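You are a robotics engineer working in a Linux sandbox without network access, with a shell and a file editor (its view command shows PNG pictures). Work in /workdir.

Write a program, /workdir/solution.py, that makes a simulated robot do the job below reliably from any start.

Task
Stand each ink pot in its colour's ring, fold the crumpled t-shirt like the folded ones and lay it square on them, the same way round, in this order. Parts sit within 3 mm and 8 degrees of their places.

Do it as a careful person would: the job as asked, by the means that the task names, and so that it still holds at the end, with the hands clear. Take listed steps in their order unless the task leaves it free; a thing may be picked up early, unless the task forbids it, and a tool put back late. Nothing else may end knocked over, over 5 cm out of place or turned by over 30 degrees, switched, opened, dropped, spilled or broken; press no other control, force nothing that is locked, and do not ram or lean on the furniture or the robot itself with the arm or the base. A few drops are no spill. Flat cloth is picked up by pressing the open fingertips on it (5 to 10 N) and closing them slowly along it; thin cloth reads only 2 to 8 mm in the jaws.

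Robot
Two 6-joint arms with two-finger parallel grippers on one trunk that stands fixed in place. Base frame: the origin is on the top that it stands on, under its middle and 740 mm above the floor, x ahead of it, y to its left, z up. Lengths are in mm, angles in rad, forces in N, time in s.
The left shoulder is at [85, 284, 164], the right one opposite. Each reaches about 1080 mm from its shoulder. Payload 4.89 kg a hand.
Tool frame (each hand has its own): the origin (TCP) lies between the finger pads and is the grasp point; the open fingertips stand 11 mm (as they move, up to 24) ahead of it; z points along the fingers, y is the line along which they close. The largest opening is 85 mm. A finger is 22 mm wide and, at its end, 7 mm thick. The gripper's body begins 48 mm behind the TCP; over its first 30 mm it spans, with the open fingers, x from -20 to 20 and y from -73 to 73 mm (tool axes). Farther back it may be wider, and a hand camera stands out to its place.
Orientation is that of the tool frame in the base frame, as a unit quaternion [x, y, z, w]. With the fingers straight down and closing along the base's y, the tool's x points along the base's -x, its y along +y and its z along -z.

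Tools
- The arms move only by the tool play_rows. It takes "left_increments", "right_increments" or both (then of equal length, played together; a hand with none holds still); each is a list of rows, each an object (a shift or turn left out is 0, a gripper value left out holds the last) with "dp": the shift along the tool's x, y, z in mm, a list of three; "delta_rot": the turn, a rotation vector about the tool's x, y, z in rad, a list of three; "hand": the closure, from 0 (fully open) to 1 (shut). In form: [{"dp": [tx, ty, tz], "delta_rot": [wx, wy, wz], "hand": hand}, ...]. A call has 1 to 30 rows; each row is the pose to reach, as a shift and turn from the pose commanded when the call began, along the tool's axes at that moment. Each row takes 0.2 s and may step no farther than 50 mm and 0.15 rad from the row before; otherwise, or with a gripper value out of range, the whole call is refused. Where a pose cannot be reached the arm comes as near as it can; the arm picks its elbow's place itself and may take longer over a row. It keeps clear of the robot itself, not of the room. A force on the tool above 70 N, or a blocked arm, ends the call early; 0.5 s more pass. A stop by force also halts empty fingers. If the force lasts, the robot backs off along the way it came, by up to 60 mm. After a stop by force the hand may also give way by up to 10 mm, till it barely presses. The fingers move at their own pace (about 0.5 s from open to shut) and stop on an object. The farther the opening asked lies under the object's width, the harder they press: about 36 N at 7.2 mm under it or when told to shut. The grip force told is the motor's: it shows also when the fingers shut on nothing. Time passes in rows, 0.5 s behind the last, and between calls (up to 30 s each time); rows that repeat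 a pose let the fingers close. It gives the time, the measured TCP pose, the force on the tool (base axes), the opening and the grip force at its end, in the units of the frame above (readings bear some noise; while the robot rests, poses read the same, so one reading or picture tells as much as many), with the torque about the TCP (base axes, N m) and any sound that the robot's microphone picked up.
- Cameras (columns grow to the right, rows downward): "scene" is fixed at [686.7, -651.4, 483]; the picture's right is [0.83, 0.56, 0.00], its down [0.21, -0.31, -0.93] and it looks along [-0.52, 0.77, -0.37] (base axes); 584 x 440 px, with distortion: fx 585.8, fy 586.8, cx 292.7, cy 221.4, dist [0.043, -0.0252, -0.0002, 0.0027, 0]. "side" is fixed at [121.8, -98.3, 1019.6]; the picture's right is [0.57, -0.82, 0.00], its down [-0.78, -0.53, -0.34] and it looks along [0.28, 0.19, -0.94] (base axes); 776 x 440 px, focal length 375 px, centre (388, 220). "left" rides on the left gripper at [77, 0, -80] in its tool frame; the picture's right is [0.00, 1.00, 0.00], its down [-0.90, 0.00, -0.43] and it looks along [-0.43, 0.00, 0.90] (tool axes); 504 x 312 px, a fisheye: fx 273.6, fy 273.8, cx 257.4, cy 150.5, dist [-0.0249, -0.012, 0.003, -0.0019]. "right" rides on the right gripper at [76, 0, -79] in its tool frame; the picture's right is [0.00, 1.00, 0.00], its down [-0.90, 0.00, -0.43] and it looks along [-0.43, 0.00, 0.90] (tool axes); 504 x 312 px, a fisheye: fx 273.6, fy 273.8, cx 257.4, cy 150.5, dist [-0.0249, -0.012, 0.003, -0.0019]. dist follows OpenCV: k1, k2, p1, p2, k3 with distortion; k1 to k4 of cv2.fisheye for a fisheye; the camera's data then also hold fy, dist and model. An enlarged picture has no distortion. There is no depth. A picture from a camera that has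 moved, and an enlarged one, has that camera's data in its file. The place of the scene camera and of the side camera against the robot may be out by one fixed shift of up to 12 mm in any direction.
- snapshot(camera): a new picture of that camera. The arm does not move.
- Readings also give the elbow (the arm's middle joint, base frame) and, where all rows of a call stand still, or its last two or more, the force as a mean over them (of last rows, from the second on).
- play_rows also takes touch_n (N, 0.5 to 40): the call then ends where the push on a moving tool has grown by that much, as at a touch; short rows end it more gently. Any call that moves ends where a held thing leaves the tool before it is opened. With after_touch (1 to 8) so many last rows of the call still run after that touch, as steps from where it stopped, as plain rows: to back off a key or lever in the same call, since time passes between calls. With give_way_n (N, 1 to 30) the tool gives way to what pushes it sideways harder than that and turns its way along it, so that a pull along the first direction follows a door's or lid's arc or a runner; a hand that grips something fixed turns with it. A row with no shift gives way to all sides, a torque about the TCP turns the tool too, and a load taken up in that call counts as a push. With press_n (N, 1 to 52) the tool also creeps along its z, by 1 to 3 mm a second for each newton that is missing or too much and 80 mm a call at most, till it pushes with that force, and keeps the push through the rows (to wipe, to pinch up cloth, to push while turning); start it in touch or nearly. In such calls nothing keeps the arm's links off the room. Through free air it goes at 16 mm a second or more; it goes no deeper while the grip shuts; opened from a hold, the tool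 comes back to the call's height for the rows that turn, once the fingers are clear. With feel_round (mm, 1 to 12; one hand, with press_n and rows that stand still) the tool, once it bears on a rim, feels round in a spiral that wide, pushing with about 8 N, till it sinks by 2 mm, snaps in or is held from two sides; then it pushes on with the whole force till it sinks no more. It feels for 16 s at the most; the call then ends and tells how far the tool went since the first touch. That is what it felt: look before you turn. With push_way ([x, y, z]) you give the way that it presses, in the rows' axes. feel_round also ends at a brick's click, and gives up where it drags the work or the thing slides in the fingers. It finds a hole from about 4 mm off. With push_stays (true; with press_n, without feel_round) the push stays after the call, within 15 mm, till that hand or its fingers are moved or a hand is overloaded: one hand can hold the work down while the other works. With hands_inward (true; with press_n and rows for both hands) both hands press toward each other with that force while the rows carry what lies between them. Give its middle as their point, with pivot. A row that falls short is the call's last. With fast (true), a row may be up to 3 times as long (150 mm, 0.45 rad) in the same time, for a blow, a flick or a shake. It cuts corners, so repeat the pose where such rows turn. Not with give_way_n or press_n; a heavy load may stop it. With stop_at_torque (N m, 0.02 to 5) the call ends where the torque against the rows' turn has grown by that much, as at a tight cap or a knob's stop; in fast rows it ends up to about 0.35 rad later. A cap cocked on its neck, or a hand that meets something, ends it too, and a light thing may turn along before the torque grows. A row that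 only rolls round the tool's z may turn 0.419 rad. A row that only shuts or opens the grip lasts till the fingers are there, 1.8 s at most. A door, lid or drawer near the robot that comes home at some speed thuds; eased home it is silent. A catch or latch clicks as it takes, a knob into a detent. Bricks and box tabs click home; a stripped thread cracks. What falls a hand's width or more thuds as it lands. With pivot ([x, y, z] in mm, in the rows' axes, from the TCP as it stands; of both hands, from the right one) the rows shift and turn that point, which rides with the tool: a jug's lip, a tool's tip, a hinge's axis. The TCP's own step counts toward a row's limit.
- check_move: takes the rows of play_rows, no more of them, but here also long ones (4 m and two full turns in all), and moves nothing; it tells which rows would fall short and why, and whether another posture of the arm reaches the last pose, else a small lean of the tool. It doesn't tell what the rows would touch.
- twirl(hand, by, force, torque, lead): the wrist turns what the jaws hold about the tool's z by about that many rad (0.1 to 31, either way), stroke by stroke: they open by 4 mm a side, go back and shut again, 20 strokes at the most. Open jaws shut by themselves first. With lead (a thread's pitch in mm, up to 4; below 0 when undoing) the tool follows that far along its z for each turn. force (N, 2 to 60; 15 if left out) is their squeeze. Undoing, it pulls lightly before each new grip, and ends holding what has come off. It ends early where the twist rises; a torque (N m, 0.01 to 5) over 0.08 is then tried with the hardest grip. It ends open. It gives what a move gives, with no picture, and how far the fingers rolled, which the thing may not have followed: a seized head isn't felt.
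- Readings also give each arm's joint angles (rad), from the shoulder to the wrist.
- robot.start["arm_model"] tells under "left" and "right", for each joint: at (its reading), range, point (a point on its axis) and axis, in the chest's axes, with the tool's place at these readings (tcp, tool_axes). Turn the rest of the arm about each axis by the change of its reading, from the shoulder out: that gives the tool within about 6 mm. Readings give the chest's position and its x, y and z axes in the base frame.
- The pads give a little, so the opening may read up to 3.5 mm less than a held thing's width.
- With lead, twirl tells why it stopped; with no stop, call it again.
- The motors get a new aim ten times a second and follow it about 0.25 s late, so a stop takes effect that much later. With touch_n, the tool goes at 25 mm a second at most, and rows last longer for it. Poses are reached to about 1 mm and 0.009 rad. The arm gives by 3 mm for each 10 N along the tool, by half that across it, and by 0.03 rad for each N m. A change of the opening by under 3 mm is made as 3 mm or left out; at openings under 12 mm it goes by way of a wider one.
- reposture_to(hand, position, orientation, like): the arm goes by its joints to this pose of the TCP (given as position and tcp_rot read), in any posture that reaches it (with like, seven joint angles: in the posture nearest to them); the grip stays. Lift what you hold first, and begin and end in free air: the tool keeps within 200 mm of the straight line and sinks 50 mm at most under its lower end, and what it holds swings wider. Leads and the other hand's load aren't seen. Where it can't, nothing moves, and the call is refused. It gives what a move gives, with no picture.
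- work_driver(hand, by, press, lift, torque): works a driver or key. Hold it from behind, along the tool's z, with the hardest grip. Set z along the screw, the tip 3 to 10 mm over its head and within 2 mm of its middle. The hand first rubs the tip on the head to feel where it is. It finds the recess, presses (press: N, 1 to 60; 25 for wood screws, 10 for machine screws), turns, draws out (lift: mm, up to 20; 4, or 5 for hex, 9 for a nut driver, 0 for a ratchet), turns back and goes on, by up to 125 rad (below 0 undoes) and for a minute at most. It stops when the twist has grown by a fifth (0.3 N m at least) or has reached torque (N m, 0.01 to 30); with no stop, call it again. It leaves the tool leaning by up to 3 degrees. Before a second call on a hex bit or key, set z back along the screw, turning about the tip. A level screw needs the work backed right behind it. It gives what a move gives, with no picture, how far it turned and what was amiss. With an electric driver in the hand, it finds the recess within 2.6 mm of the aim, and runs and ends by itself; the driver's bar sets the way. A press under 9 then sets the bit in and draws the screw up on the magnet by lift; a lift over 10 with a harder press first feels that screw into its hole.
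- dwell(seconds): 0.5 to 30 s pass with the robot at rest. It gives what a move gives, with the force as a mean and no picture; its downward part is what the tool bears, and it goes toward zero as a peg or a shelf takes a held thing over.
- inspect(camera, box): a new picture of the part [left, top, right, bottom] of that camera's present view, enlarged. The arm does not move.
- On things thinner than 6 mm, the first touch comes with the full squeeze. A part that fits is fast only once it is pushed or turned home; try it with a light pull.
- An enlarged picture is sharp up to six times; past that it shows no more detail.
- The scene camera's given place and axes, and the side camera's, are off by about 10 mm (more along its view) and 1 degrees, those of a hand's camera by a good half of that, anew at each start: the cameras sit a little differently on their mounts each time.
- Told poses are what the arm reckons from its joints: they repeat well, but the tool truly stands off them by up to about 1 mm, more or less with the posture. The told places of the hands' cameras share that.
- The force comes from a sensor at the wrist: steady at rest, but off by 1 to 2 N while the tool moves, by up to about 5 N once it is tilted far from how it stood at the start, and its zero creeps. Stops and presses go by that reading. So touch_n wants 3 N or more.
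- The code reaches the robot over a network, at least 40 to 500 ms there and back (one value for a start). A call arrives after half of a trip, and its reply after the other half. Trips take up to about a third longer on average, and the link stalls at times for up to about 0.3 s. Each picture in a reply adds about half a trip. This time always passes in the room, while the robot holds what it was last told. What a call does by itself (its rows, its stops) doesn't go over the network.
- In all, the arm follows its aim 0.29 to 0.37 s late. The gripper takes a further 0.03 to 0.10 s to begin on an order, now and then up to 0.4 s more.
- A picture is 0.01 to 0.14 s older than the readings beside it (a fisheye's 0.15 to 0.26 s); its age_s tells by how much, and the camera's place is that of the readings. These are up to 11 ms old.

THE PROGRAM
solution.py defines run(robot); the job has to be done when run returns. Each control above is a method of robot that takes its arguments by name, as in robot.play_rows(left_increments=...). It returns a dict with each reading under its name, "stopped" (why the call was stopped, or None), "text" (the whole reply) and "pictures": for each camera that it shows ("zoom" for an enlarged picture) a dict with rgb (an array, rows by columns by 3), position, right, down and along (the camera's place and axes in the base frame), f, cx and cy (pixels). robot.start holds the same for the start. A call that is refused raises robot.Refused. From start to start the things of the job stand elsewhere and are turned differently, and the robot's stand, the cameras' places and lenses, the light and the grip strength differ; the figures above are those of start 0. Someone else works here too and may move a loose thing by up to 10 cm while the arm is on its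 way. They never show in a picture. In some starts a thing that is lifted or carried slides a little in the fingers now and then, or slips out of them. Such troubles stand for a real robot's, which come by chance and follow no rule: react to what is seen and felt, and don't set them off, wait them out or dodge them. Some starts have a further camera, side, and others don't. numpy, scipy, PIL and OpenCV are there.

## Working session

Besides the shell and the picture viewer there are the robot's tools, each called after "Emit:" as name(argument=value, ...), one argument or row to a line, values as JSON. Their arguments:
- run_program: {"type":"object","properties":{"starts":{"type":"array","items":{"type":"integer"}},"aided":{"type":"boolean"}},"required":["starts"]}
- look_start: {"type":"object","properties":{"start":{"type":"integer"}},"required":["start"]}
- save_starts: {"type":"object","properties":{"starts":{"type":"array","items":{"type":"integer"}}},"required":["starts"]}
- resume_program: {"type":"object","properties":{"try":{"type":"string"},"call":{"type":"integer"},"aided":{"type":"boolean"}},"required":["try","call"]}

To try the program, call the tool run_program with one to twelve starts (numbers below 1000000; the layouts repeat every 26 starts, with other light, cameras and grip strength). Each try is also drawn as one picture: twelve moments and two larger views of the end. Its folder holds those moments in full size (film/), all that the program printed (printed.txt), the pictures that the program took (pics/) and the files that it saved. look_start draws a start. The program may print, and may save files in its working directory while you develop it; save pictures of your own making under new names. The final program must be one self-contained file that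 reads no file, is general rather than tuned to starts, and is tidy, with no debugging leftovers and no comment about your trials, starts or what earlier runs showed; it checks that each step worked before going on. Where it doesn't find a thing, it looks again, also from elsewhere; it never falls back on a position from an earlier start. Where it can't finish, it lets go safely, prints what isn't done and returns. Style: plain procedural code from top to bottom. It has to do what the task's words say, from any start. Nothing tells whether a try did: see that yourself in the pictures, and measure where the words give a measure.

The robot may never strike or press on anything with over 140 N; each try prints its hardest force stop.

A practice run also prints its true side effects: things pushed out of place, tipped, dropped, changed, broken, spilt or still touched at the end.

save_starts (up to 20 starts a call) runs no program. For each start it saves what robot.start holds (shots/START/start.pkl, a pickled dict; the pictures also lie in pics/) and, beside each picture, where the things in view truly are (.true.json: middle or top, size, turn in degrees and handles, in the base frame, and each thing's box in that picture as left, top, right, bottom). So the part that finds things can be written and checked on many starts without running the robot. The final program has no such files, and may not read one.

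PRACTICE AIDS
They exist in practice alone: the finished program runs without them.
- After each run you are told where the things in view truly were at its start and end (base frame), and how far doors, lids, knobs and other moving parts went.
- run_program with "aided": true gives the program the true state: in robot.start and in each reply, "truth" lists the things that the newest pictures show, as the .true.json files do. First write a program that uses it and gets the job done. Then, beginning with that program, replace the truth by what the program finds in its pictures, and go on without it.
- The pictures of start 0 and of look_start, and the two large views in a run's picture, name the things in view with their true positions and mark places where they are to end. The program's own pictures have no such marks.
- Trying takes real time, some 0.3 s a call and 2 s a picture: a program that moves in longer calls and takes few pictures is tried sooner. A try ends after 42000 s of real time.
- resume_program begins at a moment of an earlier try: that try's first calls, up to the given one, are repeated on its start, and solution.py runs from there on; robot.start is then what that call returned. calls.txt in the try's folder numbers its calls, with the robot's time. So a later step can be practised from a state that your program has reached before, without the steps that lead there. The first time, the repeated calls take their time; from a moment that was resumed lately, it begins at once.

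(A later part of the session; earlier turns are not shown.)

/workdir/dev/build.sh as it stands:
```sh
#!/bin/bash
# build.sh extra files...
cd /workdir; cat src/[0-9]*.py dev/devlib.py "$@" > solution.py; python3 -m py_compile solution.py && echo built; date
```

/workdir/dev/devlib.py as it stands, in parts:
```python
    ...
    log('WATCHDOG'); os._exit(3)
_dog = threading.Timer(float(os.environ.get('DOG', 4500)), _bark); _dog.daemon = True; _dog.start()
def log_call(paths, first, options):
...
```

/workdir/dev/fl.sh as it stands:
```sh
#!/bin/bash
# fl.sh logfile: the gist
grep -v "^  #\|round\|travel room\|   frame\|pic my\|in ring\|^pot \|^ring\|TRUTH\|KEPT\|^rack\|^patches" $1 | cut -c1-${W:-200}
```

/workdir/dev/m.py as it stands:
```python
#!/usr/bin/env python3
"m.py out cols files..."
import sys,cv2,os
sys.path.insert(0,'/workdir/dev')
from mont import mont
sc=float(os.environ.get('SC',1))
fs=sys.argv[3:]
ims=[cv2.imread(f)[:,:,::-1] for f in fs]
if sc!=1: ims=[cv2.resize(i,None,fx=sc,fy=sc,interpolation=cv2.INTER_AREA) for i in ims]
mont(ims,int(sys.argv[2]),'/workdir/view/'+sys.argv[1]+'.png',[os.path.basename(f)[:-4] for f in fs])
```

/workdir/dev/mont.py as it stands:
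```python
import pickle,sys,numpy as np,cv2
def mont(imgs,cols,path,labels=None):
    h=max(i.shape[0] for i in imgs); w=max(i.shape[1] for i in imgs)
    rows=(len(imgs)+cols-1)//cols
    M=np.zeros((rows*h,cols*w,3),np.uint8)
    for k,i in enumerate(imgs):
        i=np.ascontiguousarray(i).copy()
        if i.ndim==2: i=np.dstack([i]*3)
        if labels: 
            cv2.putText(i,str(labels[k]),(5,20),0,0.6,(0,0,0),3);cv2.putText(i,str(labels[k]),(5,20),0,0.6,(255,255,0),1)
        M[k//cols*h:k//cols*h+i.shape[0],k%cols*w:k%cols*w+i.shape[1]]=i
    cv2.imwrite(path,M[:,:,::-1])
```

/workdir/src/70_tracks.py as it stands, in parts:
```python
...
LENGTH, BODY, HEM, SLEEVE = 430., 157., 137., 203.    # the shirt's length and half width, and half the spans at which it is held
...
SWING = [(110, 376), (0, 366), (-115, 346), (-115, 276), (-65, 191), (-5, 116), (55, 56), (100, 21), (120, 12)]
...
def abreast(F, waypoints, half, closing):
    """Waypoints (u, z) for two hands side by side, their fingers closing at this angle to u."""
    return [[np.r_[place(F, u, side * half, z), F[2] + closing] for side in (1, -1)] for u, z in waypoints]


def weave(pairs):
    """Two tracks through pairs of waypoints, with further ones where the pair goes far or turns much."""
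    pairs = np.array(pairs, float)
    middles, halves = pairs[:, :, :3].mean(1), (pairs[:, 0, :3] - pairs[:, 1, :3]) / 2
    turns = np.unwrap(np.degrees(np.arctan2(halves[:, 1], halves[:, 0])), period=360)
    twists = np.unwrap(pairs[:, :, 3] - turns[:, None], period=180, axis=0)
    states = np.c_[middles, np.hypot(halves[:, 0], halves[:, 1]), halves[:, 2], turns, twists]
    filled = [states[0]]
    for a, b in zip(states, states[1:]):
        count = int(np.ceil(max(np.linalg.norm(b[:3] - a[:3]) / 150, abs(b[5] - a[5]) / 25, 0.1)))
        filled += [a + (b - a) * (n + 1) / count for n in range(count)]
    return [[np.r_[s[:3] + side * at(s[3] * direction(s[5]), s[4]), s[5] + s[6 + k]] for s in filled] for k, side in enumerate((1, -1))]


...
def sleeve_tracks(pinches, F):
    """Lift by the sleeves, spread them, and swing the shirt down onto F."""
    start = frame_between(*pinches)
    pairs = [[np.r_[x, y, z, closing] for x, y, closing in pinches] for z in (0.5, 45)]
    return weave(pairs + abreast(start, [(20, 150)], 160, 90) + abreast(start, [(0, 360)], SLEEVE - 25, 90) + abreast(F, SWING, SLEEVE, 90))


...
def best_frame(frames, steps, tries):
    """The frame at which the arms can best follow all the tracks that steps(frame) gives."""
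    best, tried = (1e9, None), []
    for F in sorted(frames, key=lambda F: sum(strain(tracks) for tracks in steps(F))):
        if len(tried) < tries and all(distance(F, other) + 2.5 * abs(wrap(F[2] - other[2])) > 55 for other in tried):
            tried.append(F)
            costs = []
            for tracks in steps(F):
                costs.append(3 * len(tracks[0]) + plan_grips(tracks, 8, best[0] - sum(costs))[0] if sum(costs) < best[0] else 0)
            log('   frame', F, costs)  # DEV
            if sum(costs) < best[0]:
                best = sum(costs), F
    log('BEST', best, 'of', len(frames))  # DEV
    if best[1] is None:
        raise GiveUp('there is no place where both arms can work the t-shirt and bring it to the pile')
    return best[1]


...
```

```bash
cd /workdir; python3 - <<'E'
s=open('src/70_tracks.py').read()
s=s.replace("def weave(pairs):","def weave(pairs, spacing=90.):").replace("np.linalg.norm(b[:3] - a[:3]) / 150, abs(b[5] - a[5]) / 25","np.linalg.norm(b[:3] - a[:3]) / spacing, abs(b[5] - a[5]) / 20")
s=s.replace("+ abreast(F, SWING, SLEEVE, 90))","+ abreast(F, SWING, SLEEVE, 90), 120)").replace("3 * len(tracks[0])","2 * len(tracks[0])")
open('src/70_tracks.py','w').write(s)
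E
dev/build.sh; (python3 dev/fake.py 0 4 3 9 & python3 dev/fake.py 5 23 6 22; wait) 2>&1 | tail -40; for s in 0 4 3 9 5 23 6 22; do echo == $s; dev/fl.sh /tmp/fake_start$s/log.txt | grep "BEST\|POTS\|GAVE\|^end"; done
```

```text
built
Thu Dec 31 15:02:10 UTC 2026
   LOW 0 call 109 2 side
   LOW 0 call 119 -2 side
   LOW 0 call 129 1 packet
0 time 259.1 stage 6 cpu 33
   LOW 4 call 57 6 ring
   LOW 4 call 110 2 side
   LOW 4 call 120 -2 side
   LOW 4 call 130 1 packet
4 time 262.4 stage 6 cpu 33
Not done: the arms have no room to get where they have to
5 time 513.3 stage 3 cpu 70
   LOW 3 call 23 3 ring
   LOW 3 call 25 -2 ring
   LOW 3 call 26 -1 ring
   LOW 3 call 27 -1 ring
Not done: an ink pot is out of reach
3 time 41.4 stage 0 cpu 7
   LOW 9 call 1 -13 survey
   LOW 9 call 4 -6 survey
Not done: the arms have no room to get where they have to
9 time 8.3 stage 0 cpu 12
   LOW 23 call 90 2 swung
   LOW 23 call 91 1 swung
   LOW 23 call 98 2 flat
23 time 261.6 stage 6 cpu 36
   LOW 6 call 109 2 side
   LOW 6 call 119 -2 side
   LOW 6 call 129 1 packet
6 time 259.3 stage 6 cpu 34
   LOW 22 call 88 7 swung
   LOW 22 call 98 5 flat
22 time 283.3 stage 6 cpu 19
== 0
POTS MISSING 0
BEST [372.4, [355.0, 245.0, -100.0]] of 181
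BEST [122.7, [340.0, 95.0, -90.0]] of 1189
end [-110.1, -92.0] [109.9, 91.9] [110.4, 91.9]
== 4
POTS MISSING 0
BEST [372.4, [355.0, 245.0, -100.0]] of 181
BEST [118.0, [340.0, 95.0, -90.0]] of 1189
end [-110.1, -92.0] [109.9, 91.9] [110.4, 91.9]
== 3
GAVE UP an ink pot is out of reach
== 9
GAVE UP the arms have no room to get where they have to
== 5
POTS MISSING 3
BEST [628.6, [295.0, 110.0, -90.0]] of 28
BEST [180.1, [310.0, 110.0, -100.0]] of 629
GAVE UP the arms have no room to get where they have to
== 23
POTS MISSING 0
BEST [314.3, [355.0, 80.0, -100.0]] of 334
BEST [141.6, [340.0, 95.0, -90.0]] of 1405
end [-110.0, -92.0] [110.0, 91.8] [110.7, 91.8]
== 6
POTS MISSING 0
BEST [372.4, [355.0, 245.0, -100.0]] of 181
BEST [148.6, [340.0, 155.0, -90.0]] of 1189
end [-110.1, -92.0] [109.9, 91.9] [110.4, 91.9]
== 22
POTS MISSING 0
BEST [1425.2, [235.0, 200.0, 30.0]] of 1
BEST [348.2, [310.0, 155.0, 0.0]] of 177
end [-110.1, -92.0] [110.0, 91.9] [110.4, 91.8]
```

```bash
cd /workdir; sed -i "s/'DOG', 4500/'DOG', 5400/" dev/devlib.py; dev/build.sh
```

```text
built
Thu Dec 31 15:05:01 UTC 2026
```

Emit:
run_program(
  starts=[0,6,17,23],
  aided=true,
)

```text
start 0: the program ran to its end; ended at 192 s after 96 calls; force stops 0; side effects: none; picture: runs/030_start0/film.png
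truly, at the start (base frame, mm): red ink pot middle [502.0, -12.0, 25.0], turned -88.0 degrees; orange ink pot middle [257.0, -74.0, 25.0], turned 173.0 degrees; green ink pot middle [318.0, -2.0, 25.0], turned 147.0 degrees; teal ink pot middle [393.0, 12.0, 25.0], turned -10.0 degrees; black ink pot middle [357.0, -82.0, 25.0], turned 174.0 degrees; crumpled cream t-shirt middle [307.0, 216.0, 21.0], its own corners (two of the hem, then the upper outer ends) [[347.0, 204.0, 2.0], [361.0, 223.0, 2.0], [309.0, 313.0, 1.0], [400.0, 116.0, 2.0]], the middle of its top edge [301.0, 168.0, 1.0], 29% lying open; ink pot rack middle [377.0, -175.0, 10.0], turned 90.0 degrees
truly, at the end (base frame, mm): red ink pot middle [487.0, -166.0, 30.0], turned -97.0 degrees; orange ink pot middle [434.0, -168.0, 30.0], turned 114.0 degrees; green ink pot middle [379.0, -168.0, 30.0], turned 128.0 degrees; teal ink pot middle [326.0, -168.0, 30.0], turned 2.0 degrees; black ink pot middle [272.0, -169.0, 30.0], turned 166.0 degrees; crumpled cream t-shirt middle [307.0, 216.0, 21.0], its own corners (two of the hem, then the upper outer ends) [[347.0, 204.0, 2.0], [361.0, 223.0, 2.0], [309.0, 313.0, 1.0], [400.0, 116.0, 2.0]], the middle of its top edge [301.0, 168.0, 1.0], 29% lying open
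Not done: the arms have no room to get where they have to

start 6: the program ran to its end; ended at 296 s after 130 calls; force stops 0; side effects: none; picture: runs/030_start6/film.png
truly, at the start (base frame, mm): red ink pot middle [523.0, 13.0, 25.0], turned 97.0 degrees; orange ink pot middle [433.0, 43.0, 25.0], turned -130.0 degrees; green ink pot middle [493.0, -64.0, 25.0], turned 146.0 degrees; teal ink pot middle [183.0, -76.0, 25.0], turned 148.0 degrees; black ink pot middle [182.0, -21.0, 25.0], turned 82.0 degrees; crumpled cream t-shirt middle [264.0, 187.0, 21.0], its own corners (two of the hem, then the upper outer ends) [[304.0, 177.0, 3.0], [318.0, 197.0, 2.0], [260.0, 283.0, 1.0], [364.0, 93.0, 2.0]], the middle of its top edge [261.0, 138.0, 1.0], 28% lying open; ink pot rack middle [377.0, -175.0, 10.0], turned 90.0 degrees; folded cream t-shirt middle [362.0, 615.0, 31.0], turned 91.0 degrees
truly, at the end (base frame, mm): red ink pot middle [485.0, -175.0, 30.0], turned 87.0 degrees; orange ink pot middle [438.0, -177.0, 35.0], turned -135.0 degrees; green ink pot middle [378.0, -174.0, 30.0], turned 146.0 degrees; teal ink pot middle [323.0, -175.0, 30.0], turned -173.0 degrees; black ink pot middle [270.0, -175.0, 30.0], turned 142.0 degrees; crumpled cream t-shirt middle [389.0, 310.0, 7.0], its own corners (two of the hem, then the upper outer ends) [[174.0, 191.0, 2.0], [239.0, 485.0, 2.0], [514.0, 484.0, 1.0], [452.0, 76.0, 8.0]], the middle of its top edge [363.0, 305.0, 6.0], 66% lying open; folded cream t-shirt middle [362.0, 615.0, 31.0], turned 91.0 degrees; folded cream t-shirt middle [352.0, 611.0, 10.0], turned 89.0 degrees; ink pot rack middle [377.0, -175.0, 10.0], turned 90.0 degrees
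Not done: lay

start 17: the program ran to its end; ended at 233 s after 93 calls; force stops 0; side effects: none; picture: runs/030_start17/film.png
truly, at the start (base frame, mm): red ink pot middle [461.0, -58.0, 25.0], turned -121.0 degrees; orange ink pot middle [404.0, -104.0, 25.0], turned 15.0 degrees; green ink pot middle [263.0, 7.0, 25.0], turned 85.0 degrees; teal ink pot middle [193.0, -177.0, 25.0], turned -105.0 degrees; black ink pot middle [353.0, 0.0, 25.0], turned 120.0 degrees; crumpled cream t-shirt middle [285.0, 241.0, 21.0], its own corners (two of the hem, then the upper outer ends) [[326.0, 245.0, 2.0], [332.0, 268.0, 2.0], [249.0, 330.0, 1.0], [410.0, 186.0, 2.0]], the middle of its top edge [298.0, 194.0, 1.0], 28% lying open; ink pot rack middle [377.0, -175.0, 10.0], turned 90.0 degrees
truly, at the end (base frame, mm): red ink pot middle [484.0, -187.0, 30.0], turned -131.0 degrees; orange ink pot middle [430.0, -186.0, 30.0], turned -45.0 degrees; green ink pot middle [376.0, -183.0, 30.0], turned 54.0 degrees; teal ink pot middle [323.0, -182.0, 30.0], turned -77.0 degrees; black ink pot middle [269.0, -181.0, 30.0], turned 139.0 degrees; crumpled cream t-shirt middle [306.0, 245.0, 16.0], its own corners (two of the hem, then the upper outer ends) [[352.0, 230.0, 2.0], [332.0, 270.0, 2.0], [231.0, 378.0, 5.0], [461.0, 119.0, 2.0]], the middle of its top edge [313.0, 231.0, 2.0], 35% lying open; folded cream t-shirt middle [362.0, 615.0, 31.0], turned 91.0 degrees; folded cream t-shirt middle [352.0, 611.0, 10.0], turned 89.0 degrees; ink pot rack middle [377.0, -184.0, 10.0], turned 88.0 degrees
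Not done: swing

start 23: the program ran to its end; ended at 417 s after 161 calls; force stops 0; side effects: none; picture: runs/030_start23/film.png
truly, at the start (base frame, mm): red ink pot middle [96.0, -189.0, 25.0], turned -91.0 degrees; orange ink pot middle [386.0, -39.0, 25.0], turned -147.0 degrees; green ink pot middle [269.0, -68.0, 25.0], turned 96.0 degrees; teal ink pot middle [498.0, -120.0, 25.0], turned 30.0 degrees; black ink pot middle [407.0, -167.0, 25.0], turned 174.0 degrees; crumpled cream t-shirt middle [381.0, 141.0, 21.0], its own corners (two of the hem, then the upper outer ends) [[419.0, 124.0, 2.0], [436.0, 142.0, 2.0], [394.0, 237.0, 1.0], [463.0, 31.0, 2.0]], the middle of its top edge [370.0, 94.0, 1.0], 28% lying open; ink pot rack middle [377.0, -275.0, 10.0], turned 90.0 degrees
truly, at the end (base frame, mm): red ink pot middle [491.0, -282.0, 30.0], turned -42.0 degrees; orange ink pot middle [438.0, -282.0, 30.0], turned 154.0 degrees; green ink pot middle [383.0, -281.0, 30.0], turned 76.0 degrees; teal ink pot middle [329.0, -280.0, 30.0], turned 30.0 degrees; black ink pot middle [275.0, -279.0, 30.0], turned 75.0 degrees; crumpled cream t-shirt middle [376.0, 513.0, 56.0], its own corners (two of the hem, then the upper outer ends) [[285.0, 469.0, 53.0], [272.0, 601.0, 50.0], [342.0, 549.0, 46.0], [343.0, 449.0, 57.0]], the middle of its top edge [264.0, 510.0, 43.0], 27% lying open; folded cream t-shirt middle [362.0, 515.0, 31.0], turned 91.0 degrees; folded cream t-shirt middle [352.0, 511.0, 10.0], turned 89.0 degrees
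```

```bash
cd /workdir; W=260 dev/fl.sh runs/030_start23/log.txt | tail -62; ls runs/030_start23/my | tail -32
```

```text
edges [[1.0, 572.9], [91.0, 711.6]] walls [[180.0, 165.0], [91.0, 711.6]]
edges [[1.5, 573.4], [91.5, 709.5], [-178.5, 247.2]] walls [[180.0, 165.0], [91.5, 709.5], [-178.5, 177.2]]
mount right [2.8, 0.1, 6.6] [-6.0, 2.4, -1.4] rms x10 0.8 [5, 5, 5]
mount left [-2.6, 1.8, -1.3] [-7.6, -3.4, 0.5] rms x10 0.6 [5, 4, 4]
colours x10 [[0.0, -0.0], [-10.0, 0.5], [-6.2, -7.8], [3.9, -9.2], [9.9, -1.5]] pots {0: [407.8, -168.0], 1: [497.2, -121.3], 2: [270.6, -68.4], 3: [386.5, -39.2], 4: [92.0, -192.7]}
  TEXT time_s: 40.6 | left_position: [223.1, -225.8, 117.8] | left_tcp_rot: [0.743, 0.64, 0.017, 0.193] | left_force: [-0.2, -0.6, 0.6] | left_torque: [0.1, 0.0, 0.03] | left_width: 48.4 | left_finger_force: 0.0 | left_jo ... ght_torque: [0.0, 0.03, 0.0] | rig
  TEXT time_s: 41.7 | left_position: [223.2, -225.8, 117.7] | left_tcp_rot: [0.743, 0.64, 0.017, 0.193] | left_force: [-0.4, -0.7, 0.6] | left_torque: [0.11, -0.02, 0.04] | left_width: 48.4 | left_finger_force: 0.1 | left ... ight_torque: [-0.02, 0.02, 0.0] | 
  TEXT time_s: 172.8 | left_position: [270.3, -278.5, 81.6] | left_tcp_rot: [0.972, -0.175, -0.154, -0.027] | left_force: [0.7, -0.6, 0.6] | left_torque: [0.09, 0.08, -0.04] | left_width: 48.7 | left_finger_force: 0.2 | l ... 0.34, 0.94, -0.002, 0.002] | right
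POTS MISSING 5
look left 0.0 [368.2, 100.0]
pile [364.3, 513.4, 0.9] [218.4, 181.2] scoops [-2.3, 9.5] votes x10 -24.1
look left 0.0 [419.5, 100.0]
BEST [278.1, [355.0, 50.0, 100.0]] of 360
BEST [134.9, [355.0, 50.0, 90.0]] of 1341
plan 44.2 {'left': [[387, 241, 24, 0, 0], [164, 166, 34, -28, 9]], 'right': [[434, 23, 24, 0, 0], [558, 170, 36, 0, 0]]}
      why left 43 {}
      why right 43 {}
      why arms 59.3 23
   moved? 0.0 of 8833.5
look left 2.6 [988.3, 100.0]
plan 21.6 {'right': [[210, -86, 26, -10, 0], [262, -164, 40, -19, -3]], 'left': [[480, -94, 24, 0, 0], [524, -118, 38, 0, 0]]}
      why left 40 {}
      why right 40 {}
      why arms 26.2 24
   moved? 0.0 of 7917.8
look left 1.9 [1409.8, 100.0]
frame [333.2, 266.0, 97.1] hem -433.0 tips [[-1.0, 49.5], [1.1, -51.7]] edges [[-138.5, 127.6], [-180.8, 204.7], [-165.8, 167.3], [-159.1, 163.3], [-162.9, 158.3]]
holds [[-421.4, 159.1], [-132.0, 209.8]]
plan 42.8 {'right': [[240, -162, 27, 2, -19], [319, -156, 40, 1, -10]], 'left': [[156, 103, 27, -2, 19], [332, 129, 40, -1, 10]]}
      why left 9 {}
      why right 9 {}
      why arms 14.8 0
   moved? 0.0 of 5928.8
look left 2.1 [1113.7, 100.0]
frame [329.2, 261.8, 93.7] hem -436.2 tips [[-5.2, 50.3], [4.8, -51.0]] edges [[-164.0, 93.0], [-188.9, 90.7], [-173.6, 82.2], [-177.7, 78.1], [-182.4, 79.4]]
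holds [[-408.7, 182.7], [-81.1, 186.7]]
plan 0.0 {'right': [[524, -135, 24, 0, 0], [399, -143, 38, 0, 0]], 'left': [[507, 192, 24, 0, 0], [374, 183, 38, 0, 0]]}
      why left 6 {}
      why right 6 {}
      why arms 151.0 5
   moved? 0.0 of 7976.2
look left 2.2 [770.1, 100.0]
frame [341.6, 263.1, 95.0] hem -437.5 tips [[-3.0, 51.5], [3.3, -50.5]] edges [[-88.7, 92.4], [-86.5, 93.1], [-88.3, 89.4], [-89.8, 89.0], [-86.9, 89.7]]
plan 20.9 {'right': [[317, -149, 27, 0, 0], [281, 220, 50, 10, 1]], 'left': [[445, -138, 29, -19, -2], [409, 225, 49, -11, 14]]}
      why left 18 {}
      why right 18 {}
      why arms 22.5 0
   moved? 0.0 of 11097.0
look left 2.8 [353.7, 100.0]
packet [-220.2, -92.4] [-7.2, 92.2]
plan 70.1 {'left': [[300, 66, 30, 0, 0], [459, 575, 85, -15, 0]], 'right': [[428, 70, 32, -19, -1], [455, 447, 88, 0, 19]]}
      why left 36 {}
      why right 36 {}
      why arms 11.7 12
   moved? 0.0 of 9220.5
look left 1.1 [408.4, 100.0]
end [-121.6, -102.0] [111.4, 98.0] [109.2, 90.6]
037_heap_o.jpg
038_heap.pkl
038_heap.png
039_hang.png
040_swung.pkl
040_swung.png
040_swung_o.jpg
041_swung.pkl
041_swung.png
042_flat.pkl
042_flat.png
042_flat_o.jpg
043_flat.pkl
043_flat.png
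044_side.pkl
044_side.png
044_side_o.jpg
045_side.pkl
045_side.png
046_side.pkl
046_side.png
046_side_o.jpg
047_side.pkl
047_side.png
048_packet.pkl
048_packet.png
048_packet_o.jpg
049_packet.pkl
049_packet.png
050_end.pkl
050_end.png
050_end_o.jpg
```

View /workdir/runs/030_start23/film.png

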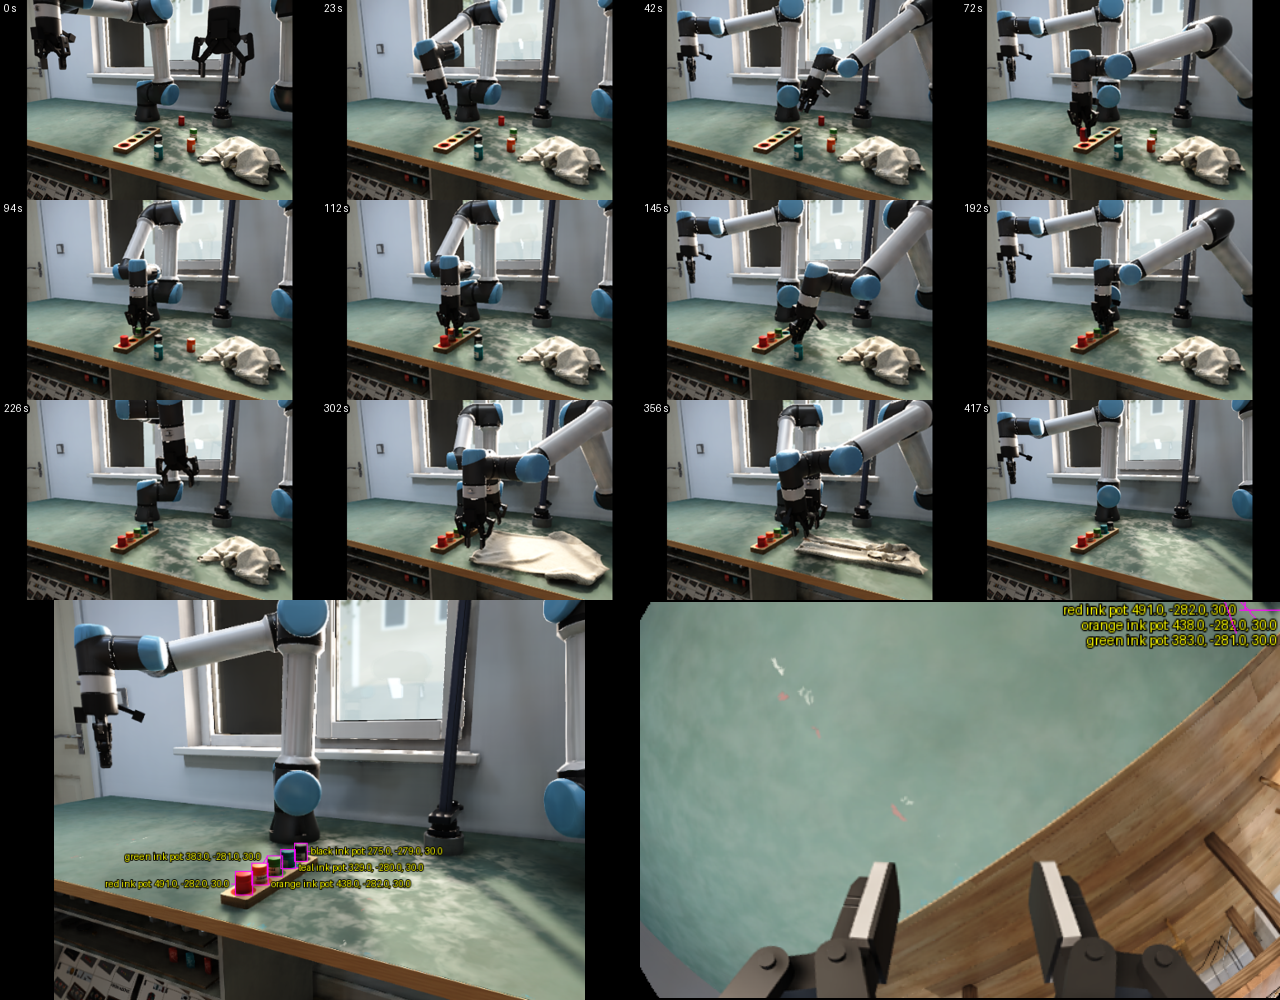

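```bash
cd /workdir; SC=0.79 python3 dev/m.py a 3 runs/030_start23/my/04[02468]*_o.jpg runs/030_start23/my/050_end.png
```

```text
(no output)
```

View /workdir/view/a.png

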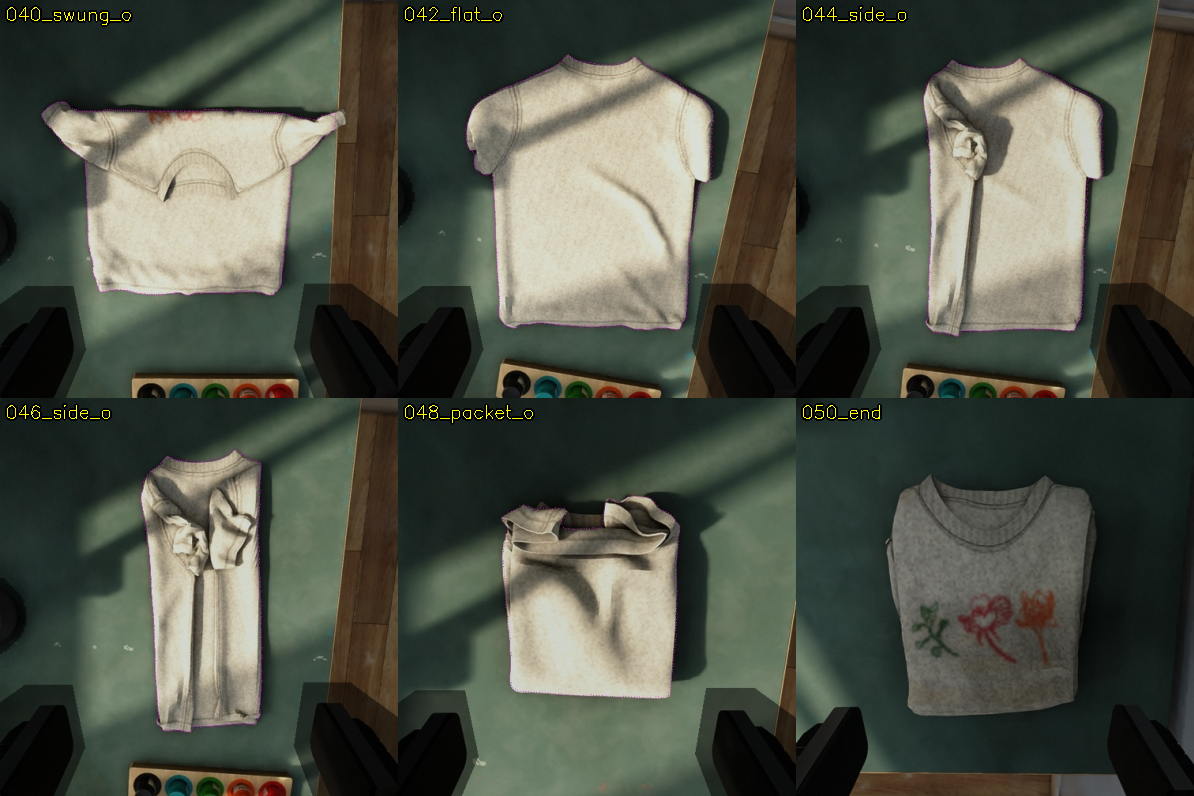

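```bash
cd /workdir; sed -n '/^plan 44/,$p' runs/030_start23/log.txt | grep "^  #" | cut -c1-190
```

```text
  #105 t=259.5 real=1146 rows=19  l:[386, 241, 74] e=1 F=[0.3, -0.9, 1.0] w=48.4 r:[433, 23, 76] e=2 F=[0.0, 0.0, 0.6] w=48.4  
  #107 t=262.3 real=1241 rows=5  l:[388, 241, 27] e=1 F=[0.5, -2.1, 4.8] w=5.6 r:[434, 23, 28] e=2 F=[-0.1, 1.6, 5.6] w=4.3  
  #108 t=267.8 real=1499 rows=23  l:[170, 154, 396] e=1 F=[0.8, -0.6, 0.2] w=5.3 r:[557, 158, 398] e=4 F=[-1.2, -0.3, 0.5] w=4.3  
  #110 t=270.6 real=1602 rows=8 {'fast': True} l:[164, 168, 35] e=1 F=[1.1, -1.3, 0.8] w=5.3 r:[560, 169, 36] e=2 F=[-1.4, -0.4, 1.2] w=4.3  
  #111 t=271.8 real=1643 rows=1  l:[163, 168, 34] e=1 F=[-1.0, -1.5, 1.5] w=45.0 r:[560, 170, 37] e=1 F=[-0.1, 0.0, 0.7] w=45.0  
  #112 t=272.8 real=1668 rows=1  l:[163, 168, 70] e=1 F=[-0.3, -1.6, 0.1] w=45.3 r:[560, 170, 71] e=0 F=[-0.2, 0.4, 0.1] w=45.0  
  #113 t=278.6 real=1712 rows=24  l:[356, 0, 436] e=3 F=[0.6, 0.0, 0.5] w=85.2 r:[430, -728, 261] e=2 F=[0.2, 0.1, 0.7] w=45.0  
  #115 t=286.3 real=1744 rows=30  l:[480, -93, 75] e=1 F=[-0.7, -1.3, 0.4] w=33.5 r:[212, -86, 74] e=3 F=[-0.3, 0.5, 0.5] w=33.5  
  #117 t=289.1 real=1803 rows=5  r:[210, -86, 29] e=1 F=[-0.6, 0.0, 2.1] w=2.5 l:[481, -94, 26] e=1 F=[0.7, 0.0, 2.3] w=3.7  
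  #118 t=296.8 real=2008 rows=39  r:[205, 115, 313] e=1 F=[0.1, 0.3, 0.2] w=2.5 l:[475, 162, 314] e=1 F=[1.1, 0.0, 0.0] w=3.7  
  #119 t=299.6 real=2077 rows=39  r:[261, -165, 41] e=1 F=[-0.9, 0.1, 0.4] w=2.5 l:[524, -118, 38] e=1 F=[-0.3, -0.9, 1.0] w=3.7  
  #120 t=300.8 real=2104 rows=1  l:[524, -118, 38] e=0 F=[-0.1, -1.3, 1.0] w=40.9 r:[261, -165, 41] e=0 F=[-1.0, 0.1, 0.2] w=40.3  
  #121 t=301.8 real=2125 rows=1  l:[525, -118, 74] e=1 F=[0.3, -0.5, 0.5] w=40.3 r:[261, -165, 77] e=1 F=[-0.9, 0.0, 0.0] w=40.3  
  #122 t=305.9 real=2141 rows=15  l:[365, 3, 449] e=2 F=[0.1, -1.0, 0.0] w=85.2 r:[428, -729, 260] e=0 F=[0.1, 0.6, 0.5] w=40.3  
  #124 t=311.7 real=2168 rows=18  l:[158, 101, 76] e=2 F=[0.2, -1.4, 0.0] w=34.4 r:[240, -162, 78] e=1 F=[-0.3, -0.4, -0.2] w=34.4  
  #126 t=313.9 real=2207 rows=5  r:[240, -161, 28] e=1 F=[-0.2, -0.3, 1.0] w=2.5 l:[157, 102, 31] e=3 F=[1.1, -0.1, 6.9] w=3.1  
  #127 t=316.7 real=2294 rows=10  r:[319, -157, 40] e=1 F=[-0.7, 0.2, 0.2] w=2.5 l:[332, 129, 38] e=1 F=[-0.4, -1.1, 2.0] w=3.1  
  #128 t=317.9 real=2323 rows=1  l:[331, 129, 38] e=1 F=[0.4, -1.3, 1.4] w=34.1 r:[319, -157, 40] e=0 F=[-0.6, -0.1, 0.2] w=34.4  
  #129 t=319.0 real=2346 rows=1  l:[331, 130, 72] e=1 F=[0.9, -0.6, 0.6] w=34.1 r:[319, -157, 74] e=1 F=[-0.1, -0.1, -0.4] w=34.4  
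  #130 t=324.5 real=2378 rows=19  l:[365, 2, 449] e=1 F=[0.4, -0.5, 0.8] w=85.2 r:[429, -728, 260] e=2 F=[-0.1, 0.1, 0.3] w=34.4  
  #132 t=329.7 real=2401 rows=15  l:[507, 191, 75] e=1 F=[-0.1, -1.1, 1.0] w=33.5 r:[524, -137, 74] e=2 F=[0.2, 0.1, 0.4] w=34.4  
  #134 t=332.6 real=2460 rows=5  r:[524, -135, 27] e=1 F=[-0.5, 0.0, 3.0] w=2.8 l:[507, 192, 27] e=1 F=[-0.8, -1.3, 6.9] w=3.7  
  #135 t=335.0 real=2542 rows=8  r:[398, -144, 38] e=1 F=[0.0, 0.4, 0.6] w=2.8 l:[374, 184, 37] e=1 F=[1.0, -0.2, 0.9] w=3.7  
  #136 t=336.2 real=2579 rows=1  l:[374, 184, 37] e=0 F=[0.8, -0.1, 0.3] w=34.4 r:[398, -144, 38] e=0 F=[-0.2, 0.2, 0.3] w=33.5  
  #137 t=337.3 real=2606 rows=1  l:[374, 184, 72] e=1 F=[0.0, -0.9, 0.1] w=34.4 r:[399, -144, 73] e=1 F=[-0.1, -0.1, 0.1] w=33.5  
  #138 t=342.1 real=2628 rows=15  l:[347, -3, 448] e=1 F=[0.4, -0.6, 0.2] w=85.2 r:[429, -728, 258] e=2 F=[0.0, 0.3, 0.7] w=33.5  
  #140 t=350.5 real=2659 rows=53  l:[542, 484, 255] e=2 F=[0.5, -0.2, 0.4] w=37.5 r:[315, -149, 77] e=3 F=[0.0, 0.3, 0.5] w=37.5  
  #141 t=355.9 real=2677 rows=53  l:[446, -139, 83] e=3 F=[0.2, -1.1, 0.5] w=37.5 r:[317, -150, 78] e=1 F=[-0.5, -0.1, 0.3] w=37.5  
  #143 t=357.6 real=2695 rows=2  r:[318, -149, 39] e=0 F=[-0.1, 0.4, 0.5] w=37.5 l:[445, -138, 41] e=0 F=[-0.1, -0.6, 1.3] w=37.5  
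  #144 t=360.8 real=2797 rows=5 {'press_n': 7.0} r:[318, -149, 29] e=9 F=[-1.0, -0.3, 7.0] w=3.7 l:[441, -138, 30] e=13 F=[0.5, -0.8, 6.0] w=2.5  
  #145 t=365.1 real=2938 rows=17  r:[281, 220, 47] e=2 F=[0.6, -0.1, 0.8] w=3.7 l:[408, 225, 46] e=3 F=[-0.2, -0.6, 1.7] w=2.5  
  #146 t=366.6 real=2982 rows=1  l:[408, 225, 46] e=0 F=[0.0, 0.1, 1.6] w=38.4 r:[281, 220, 47] e=0 F=[0.5, 0.0, 0.4] w=38.4  
  #147 t=367.6 real=3006 rows=1  l:[408, 225, 81] e=0 F=[0.3, -1.2, -0.2] w=38.4 r:[281, 220, 83] e=1 F=[0.1, 0.4, 0.2] w=38.4  
  #148 t=375.5 real=3043 rows=64  l:[534, 502, 260] e=2 F=[-0.1, -1.8, 0.9] w=85.2 r:[440, 114, 139] e=2 F=[0.3, 0.3, 0.2] w=38.4  
  #149 t=383.2 real=3063 rows=64  l:[464, 206, 274] e=1 F=[0.4, -0.6, 0.5] w=85.2 r:[425, -729, 261] e=3 F=[-0.3, 0.2, 0.1] w=38.4  
  #150 t=384.9 real=3068 rows=64  l:[355, 105, 281] e=1 F=[-0.4, -1.2, 0.3] w=85.2 r:[427, -729, 260] e=1 F=[-0.2, 0.0, 0.3] w=38.4  
  #152 t=392.4 real=3093 rows=29  l:[301, 66, 80] e=1 F=[0.2, 0.0, 0.4] w=48.0 r:[426, 70, 82] e=2 F=[-0.7, -0.2, 0.4] w=48.4  
  #154 t=394.0 real=3111 rows=2  l:[300, 66, 41] e=1 F=[0.8, -0.6, 0.7] w=48.0 r:[429, 70, 45] e=1 F=[-0.9, -0.2, 0.9] w=48.4  
  #155 t=397.5 real=3246 rows=5 {'press_n': 7.0} l:[300, 66, 33] e=8 F=[1.8, -0.2, 5.4] w=5.6 r:[425, 70, 34] e=12 F=[-0.4, 0.3, 7.0] w=7.8  
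  #156 t=404.3 real=3484 rows=36  l:[284, 573, 235] e=4 F=[0.3, -1.2, 0.2] w=4.3 r:[279, 445, 236] e=6 F=[0.5, 1.1, 1.2] w=6.5  
  #157 t=407.2 real=3588 rows=36  l:[458, 575, 86] e=1 F=[-0.5, -2.1, 1.2] w=4.3 r:[455, 446, 88] e=1 F=[-0.1, 1.8, 1.5] w=6.5  
  #158 t=408.4 real=3620 rows=1  l:[459, 576, 86] e=0 F=[-0.2, -0.9, 0.9] w=47.7 r:[455, 446, 88] e=0 F=[0.2, 0.5, 1.2] w=47.7  
  #159 t=409.4 real=3641 rows=1  l:[459, 575, 121] e=0 F=[0.4, -1.0, 0.5] w=47.7 r:[455, 446, 123] e=0 F=[0.2, 0.7, 0.8] w=47.7  
  #160 t=416.3 real=3660 rows=30  l:[413, 515, 280] e=1 F=[0.7, -0.3, 0.3] w=85.2 r:[427, -729, 256] e=4 F=[0.1, 0.3, 0.4] w=47.7  
```

```bash
cd /workdir; sed -n '/^colours/,/^POTS/p' runs/030_start0/log.txt | grep -v "travel room\|pic my" | cut -c1-175 | head -120
```

```text
colours x10 [[0.0, -0.0], [-10.0, 0.1], [-6.1, -8.0], [4.8, -8.8], [9.9, -1.3]] pots {0: [356.2, -80.2], 1: [393.4, 11.8], 2: [317.7, -0.7], 3: [256.8, -72.6], 4: [502.2, -9.7
pot plan [[1.8, 'r'], [37.8, 'r'], [37.8, 'r'], [28.3, 'l'], [64.3, 'l'], [64.3, 'l']]
  #18 t=44.1 real=166 rows=23  l:[478, 660, 258] e=3 F=[0.7, -0.5, 0.3] w=85.3 r:[498, -9, 123] e=5 F=[-0.3, -0.6, 0.1] w=48.1  
   round [502.5, -10.2] grow -15.7 share 86.7
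pot 4 [502.5, -10.2] truth [-0.5, -1.8]
  #20 t=46.0 real=174 rows=4  r:[503, -10, 82] e=1 F=[-0.1, 0.4, 0.6] w=48.1  
   round [439.8, -77.8] grow -10.1 share 86.7
pot 4 [439.8, -77.8] truth [-3.8, -4.2]
  #22 t=47.4 real=179 rows=1  r:[504, -10, 125] e=1 F=[-0.5, 0.1, 0.7] w=48.1  
pot plan [[2.8, 'r'], [43.7, 'r'], [38.8, 'r'], [29.7, 'l'], [65.7, 'l'], [65.7, 'l']]
  #23 t=49.6 real=185 rows=6  l:[475, 660, 260] e=1 F=[0.6, -0.3, -0.4] w=85.3 r:[256, -72, 126] e=1 F=[-0.1, -0.2, 0.0] w=48.1  
   round [257.2, -72.9] grow -7.0 share 100.0
pot 3 [257.2, -72.9] truth [-0.2, -1.1]
  #25 t=51.5 real=192 rows=4  r:[257, -73, 82] e=1 F=[-0.4, 0.0, 1.4] w=48.1  
   round [257.2, -72.6] grow -7.7 share 96.7
pot 3 [257.2, -72.6] truth [-0.2, -1.4]
  #27 t=54.5 real=201 rows=4 {'touch_n': 6} r:[257, -72, 43] e=1 F=[-0.2, 0.0, 0.6] w=48.1  
  #28 t=56.5 real=208 rows=1  r:[257, -72, 43] e=0 F=[-0.4, -0.3, 1.1] w=31.7  
  #29 t=58.4 real=217 rows=6  l:[476, 661, 260] e=1 F=[0.2, 0.2, 0.0] w=85.3 r:[412, -158, 132] e=25 F=[-0.4, 0.4, 0.4] w=0.0 stopped in row 6 (right hand): the held thing lef
  TEXT time_s: 58.4 | left_position: [476.4, 660.6, 260.4] | left_tcp_rot: [-0.259, 0.966, 0.003, -0.001] | left_force: [0.2, 0.2, 0.0] | left_torque: [-0.02, 0.02, 0.01] | le
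  #30 t=60.1 real=222 rows=2  r:[412, -158, 132] e=0 F=[0.1, -0.3, 1.1] w=48.1  
  #31 t=62.1 real=227 rows=5  l:[475, 660, 260] e=1 F=[0.8, -0.1, 0.2] w=85.3 r:[422, -140, 304] e=0 F=[-1.0, 0.6, 0.4] w=85.3  
   round [569.3, -519.4] grow 2.9 share 11.7
   round [588.4, 41.9] grow -8.4 share 30.0
   round [314.1, -99.5] grow -6.0 share 88.3
pot plan [[1.8, 'r'], [37.8, 'r'], [37.8, 'r'], [28.7, 'l'], [64.7, 'l'], [64.7, 'l']]
  #33 t=64.4 real=234 rows=5  l:[476, 660, 260] e=1 F=[0.4, -0.2, 0.2] w=85.3 r:[440, -78, 125] e=1 F=[0.2, 0.2, 1.0] w=48.1  
   round [436.7, -80.7] grow -14.4 share 88.3
pot 4 [436.7, -80.7] truth [-0.7, -1.3]
  #35 t=66.3 real=241 rows=4  r:[437, -81, 82] e=0 F=[-0.2, -0.3, 0.8] w=48.1  
   round [436.9, -80.6] grow -18.2 share 85.0
pot 4 [436.9, -80.6] truth [-0.9, -1.4]
  #37 t=69.3 real=253 rows=4 {'touch_n': 6} r:[437, -80, 43] e=1 F=[-0.5, -0.3, 1.4] w=48.1  
  #38 t=71.3 real=261 rows=1  r:[437, -81, 43] e=0 F=[-0.7, 0.4, 1.0] w=31.7  
  #39 t=73.0 real=270 rows=4  l:[476, 660, 260] e=1 F=[0.3, 0.4, 0.4] w=85.3 r:[485, -174, 135] e=0 F=[-0.1, -0.2, 0.2] w=31.7  
   round [485.5, -174.3] grow -4.5 share 88.3
ring 4 [485.5, -174.3] expected [485.2, -173.8]
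  #41 t=74.7 real=280 rows=3  r:[486, -174, 77] e=1 F=[-0.4, -0.2, 0.6] w=31.7  
  #42 t=77.1 real=293 rows=6 {'touch_n': 6} r:[486, -174, 48] e=9 F=[-0.4, -0.1, 1.7] w=31.7 stopped in row 6 (right hand): the force on the tool changed by as much as was a 
  #43 t=78.8 real=299 rows=3  r:[485, -175, 125] e=1 F=[-0.6, -0.3, 0.5] w=48.4  
pot plan [[34.1, 'r'], [53.6, 'r'], [38.9, 'r'], [29.5, 'l'], [65.5, 'l'], [65.5, 'l']]
  #44 t=82.9 real=314 rows=16  l:[393, 12, 124] e=1 F=[0.7, 0.1, -0.1] w=48.4 r:[428, -728, 261] e=2 F=[0.1, -0.1, 0.5] w=48.4  
   round [393.4, 12.6] grow -8.5 share 83.3
pot 1 [393.4, 12.6] truth [-0.4, -0.6]
  #46 t=84.9 real=322 rows=4  l:[394, 13, 82] e=0 F=[0.6, -0.2, 0.4] w=48.4  
   round [392.9, 12.8] grow -9.6 share 83.3
pot 1 [392.9, 12.8] truth [0.1, -0.8]
  #48 t=87.9 real=334 rows=4 {'touch_n': 6} l:[393, 13, 42] e=1 F=[0.4, 0.2, 0.4] w=48.4  
  #49 t=89.9 real=342 rows=1  l:[393, 13, 42] e=0 F=[0.3, -0.4, 0.5] w=32.0  
  #50 t=92.0 real=353 rows=6  l:[323, -175, 134] e=1 F=[0.6, 0.2, -0.5] w=32.0 r:[428, -729, 260] e=1 F=[0.1, -0.2, 0.6] w=48.4  
   round [323.1, -173.8] grow -5.1 share 96.7
ring 1 [323.1, -173.8] expected [323.2, -174.2]
  #52 t=93.7 real=363 rows=3  l:[324, -174, 77] e=1 F=[1.1, 0.2, -0.1] w=32.0  
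  #53 t=96.1 real=375 rows=6 {'touch_n': 6} l:[323, -174, 47] e=8 F=[0.0, 0.1, 1.3] w=32.0 stopped in row 6 (left hand): the force on the tool changed by as much as was as 
  #54 t=97.8 real=382 rows=3  l:[323, -173, 125] e=1 F=[0.3, -0.3, -0.1] w=48.4  
pot plan [[2.9, 'r'], [38.9, 'r'], [38.9, 'r'], [29.6, 'l'], [65.6, 'l'], [65.6, 'l']]
  #55 t=103.1 real=399 rows=21  l:[478, 659, 262] e=3 F=[0.4, -0.1, 0.4] w=48.4 r:[318, -1, 125] e=0 F=[-0.1, -0.6, 0.6] w=48.4  
   round [317.8, -0.6] grow -7.3 share 95.0
pot 2 [317.8, -0.6] truth [0.2, -1.4]
  #57 t=105.0 real=407 rows=4  r:[318, -1, 82] e=0 F=[-0.6, 0.0, 0.8] w=48.4  
   round [317.6, -0.7] grow -7.9 share 98.3
pot 2 [317.6, -0.7] truth [0.4, -1.3]
  #59 t=108.0 real=419 rows=4 {'touch_n': 6} r:[318, -1, 42] e=0 F=[-0.8, -0.7, 1.0] w=48.4  
  #60 t=110.0 real=427 rows=1  r:[318, -1, 42] e=0 F=[-0.1, 0.0, 0.7] w=32.0  
  #61 t=112.1 real=438 rows=6  l:[477, 660, 260] e=1 F=[0.3, 0.2, 0.2] w=48.4 r:[377, -174, 135] e=1 F=[-0.6, -0.5, 0.0] w=32.0  
   round [377.3, -173.9] grow -4.2 share 86.7
ring 2 [377.3, -173.9] expected [377.2, -174.1]
  #63 t=113.8 real=447 rows=3  r:[377, -174, 76] e=1 F=[0.2, -0.5, 0.2] w=32.0  
  #64 t=116.2 real=458 rows=5 {'touch_n': 6} r:[377, -174, 47] e=8 F=[-0.6, -0.5, 1.7] w=32.0 stopped in row 5 (right hand): the force on the tool changed by as much as was a 
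  #65 t=118.0 real=465 rows=3  r:[377, -174, 125] e=1 F=[-0.3, 0.0, -0.1] w=48.4  
pot plan [[971.7, 'r'], [54.4, 'r'], [39.1, 'r'], [32.0, 'l'], [68.0, 'l'], [68.0, 'l']]
  #66 t=122.6 real=480 rows=18  l:[355, -80, 124] e=1 F=[0.0, -0.2, 0.3] w=48.4 r:[430, -729, 258] e=3 F=[-0.9, -0.3, 0.5] w=48.4  
   round [355.5, -81.3] grow -4.7 share 86.7
pot 0 [355.5, -81.3] truth [1.5, -0.7]
  #68 t=124.5 real=489 rows=4  l:[356, -81, 82] e=0 F=[-0.1, 0.2, 0.3] w=48.4  
   round [356.2, -81.0] grow -10.1 share 76.7
pot 0 [356.2, -81.0] truth [0.8, -1.0]
  #70 t=127.5 real=501 rows=4 {'touch_n': 6} l:[356, -81, 42] e=0 F=[0.3, 0.3, 0.7] w=48.4  
  #71 t=129.5 real=511 rows=1  l:[356, -81, 42] e=0 F=[0.0, 0.6, 0.4] w=32.0  
  #72 t=131.4 real=520 rows=5  l:[269, -174, 135] e=0 F=[0.4, -0.5, -0.2] w=32.0 r:[428, -728, 260] e=1 F=[0.0, -0.3, 0.8] w=48.4  
   round [268.6, -173.4] grow -3.6 share 91.7
ring 0 [268.6, -173.4] expected [269.2, -174.3]
  #74 t=133.1 real=530 rows=3  l:[268, -173, 77] e=0 F=[0.0, 0.0, 0.2] w=32.0  
  #75 t=135.6 real=543 rows=6 {'touch_n': 6} l:[269, -174, 47] e=8 F=[0.1, 0.0, 1.0] w=32.0 stopped in row 6 (left hand): the force on the tool changed by as much as was as 
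  #76 t=137.2 real=549 rows=3  l:[268, -173, 124] e=1 F=[0.3, 0.6, -0.5] w=48.4  
pot plan [[3.3, 'r'], [42.4, 'r'], [39.3, 'r'], [30.3, 'l'], [66.3, 'l'], [66.3, 'l']]
  #77 t=143.6 real=570 rows=22  l:[480, 659, 259] e=4 F=[1.0, 0.2, 0.2] w=48.4 r:[314, -100, 125] e=0 F=[0.0, -0.6, 0.5] w=48.4  
   round [314.7, -98.6] grow -6.4 share 100.0
pot 3 [314.7, -98.6] truth [0.3, -1.4]
  #79 t=145.5 real=577 rows=4  r:[314, -98, 82] e=0 F=[-0.7, -0.5, 0.7] w=48.4  
   round [314.2, -98.5] grow -6.6 share 100.0
pot 3 [314.2, -98.5] truth [0.8, -1.5]
  #81 t=148.4 real=590 rows=4 {'touch_n': 6} r:[315, -98, 42] e=1 F=[0.1, -0.3, 1.2] w=48.4  
  #82 t=150.4 real=598 rows=1  r:[315, -98, 42] e=0 F=[-0.5, -0.4, 0.7] w=31.7  
  #83 t=153.9 real=615 rows=8  l:[476, 661, 260] e=1 F=[0.5, 0.1, -0.1] w=48.4 r:[431, -174, 135] e=0 F=[-0.5, -0.2, 1.1] w=31.7  
   round [430.6, -173.5] grow -4.3 share 86.7
ring 3 [430.6, -173.5] expected [431.2, -174.0]
  #85 t=155.6 real=625 rows=3  r:[431, -174, 77] e=0 F=[-0.2, -0.2, 0.7] w=31.7  
  #86 t=157.5 real=635 rows=5 {'touch_n': 6} r:[431, -174, 60] e=21 F=[-0.3, 0.3, 0.4] w=31.7 stopped in row 4 (right hand): the force on the tool changed by as much as was a 
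  #87 t=176.2 real=756 rows=3 {'press_n': 10, 'feel_round': 7, 'push_way': [0.0, 0.0, 1.0]} r:[436, -168, 48] e=14 F=[-5.6, 5.8, 7.3] w=31.7  
  #88 t=178.7 real=768 rows=3  r:[437, -170, 123] e=3 F=[-0.7, -0.4, 0.7] w=48.4  
  #89 t=180.8 real=776 rows=6  l:[476, 660, 260] e=0 F=[0.7, -0.2, -0.3] w=48.4 r:[428, 27, 261] e=1 F=[0.1, -0.5, 0.7] w=85.3  
   round [272.9, -166.8] grow 5.3 share 66.7
  in ring? 71.7 [3.7, 7.5] 66.7
   round [326.2, -166.9] grow -6.8 share 95.0
  in ring? 89.2 [3.0, 7.3] 95.0
   round [379.7, -165.9] grow -5.6 share 78.3
  in ring? 87.9 [2.5, 8.1] 78.3
   round [433.4, -165.8] grow 0.2 share 83.3
  in ring? 81.5 [2.2, 8.1] 83.3
   round [486.2, -163.4] grow -3.4 share 61.7
  in ring? 73.8 [1.0, 10.4] 61.7
  #91 t=183.8 real=789 rows=9  l:[476, 660, 260] e=0 F=[0.9, -0.1, -0.2] w=48.4 r:[428, -374, 261] e=1 F=[-1.0, 0.1, 1.0] w=85.3  
   round [272.1, -172.5] grow -6.7 share 88.3
  in ring? 86.3 [2.9, 1.8] 88.3
   round [324.8, -171.8] grow -3.0 share 86.7
  in ring? 99.8 [1.6, 2.4] 86.7
   round [378.0, -170.7] grow -3.5 share 90.0
  in ring? 100.0 [0.8, 3.4] 90.0
   round [431.8, -170.0] grow -2.8 share 85.0
```

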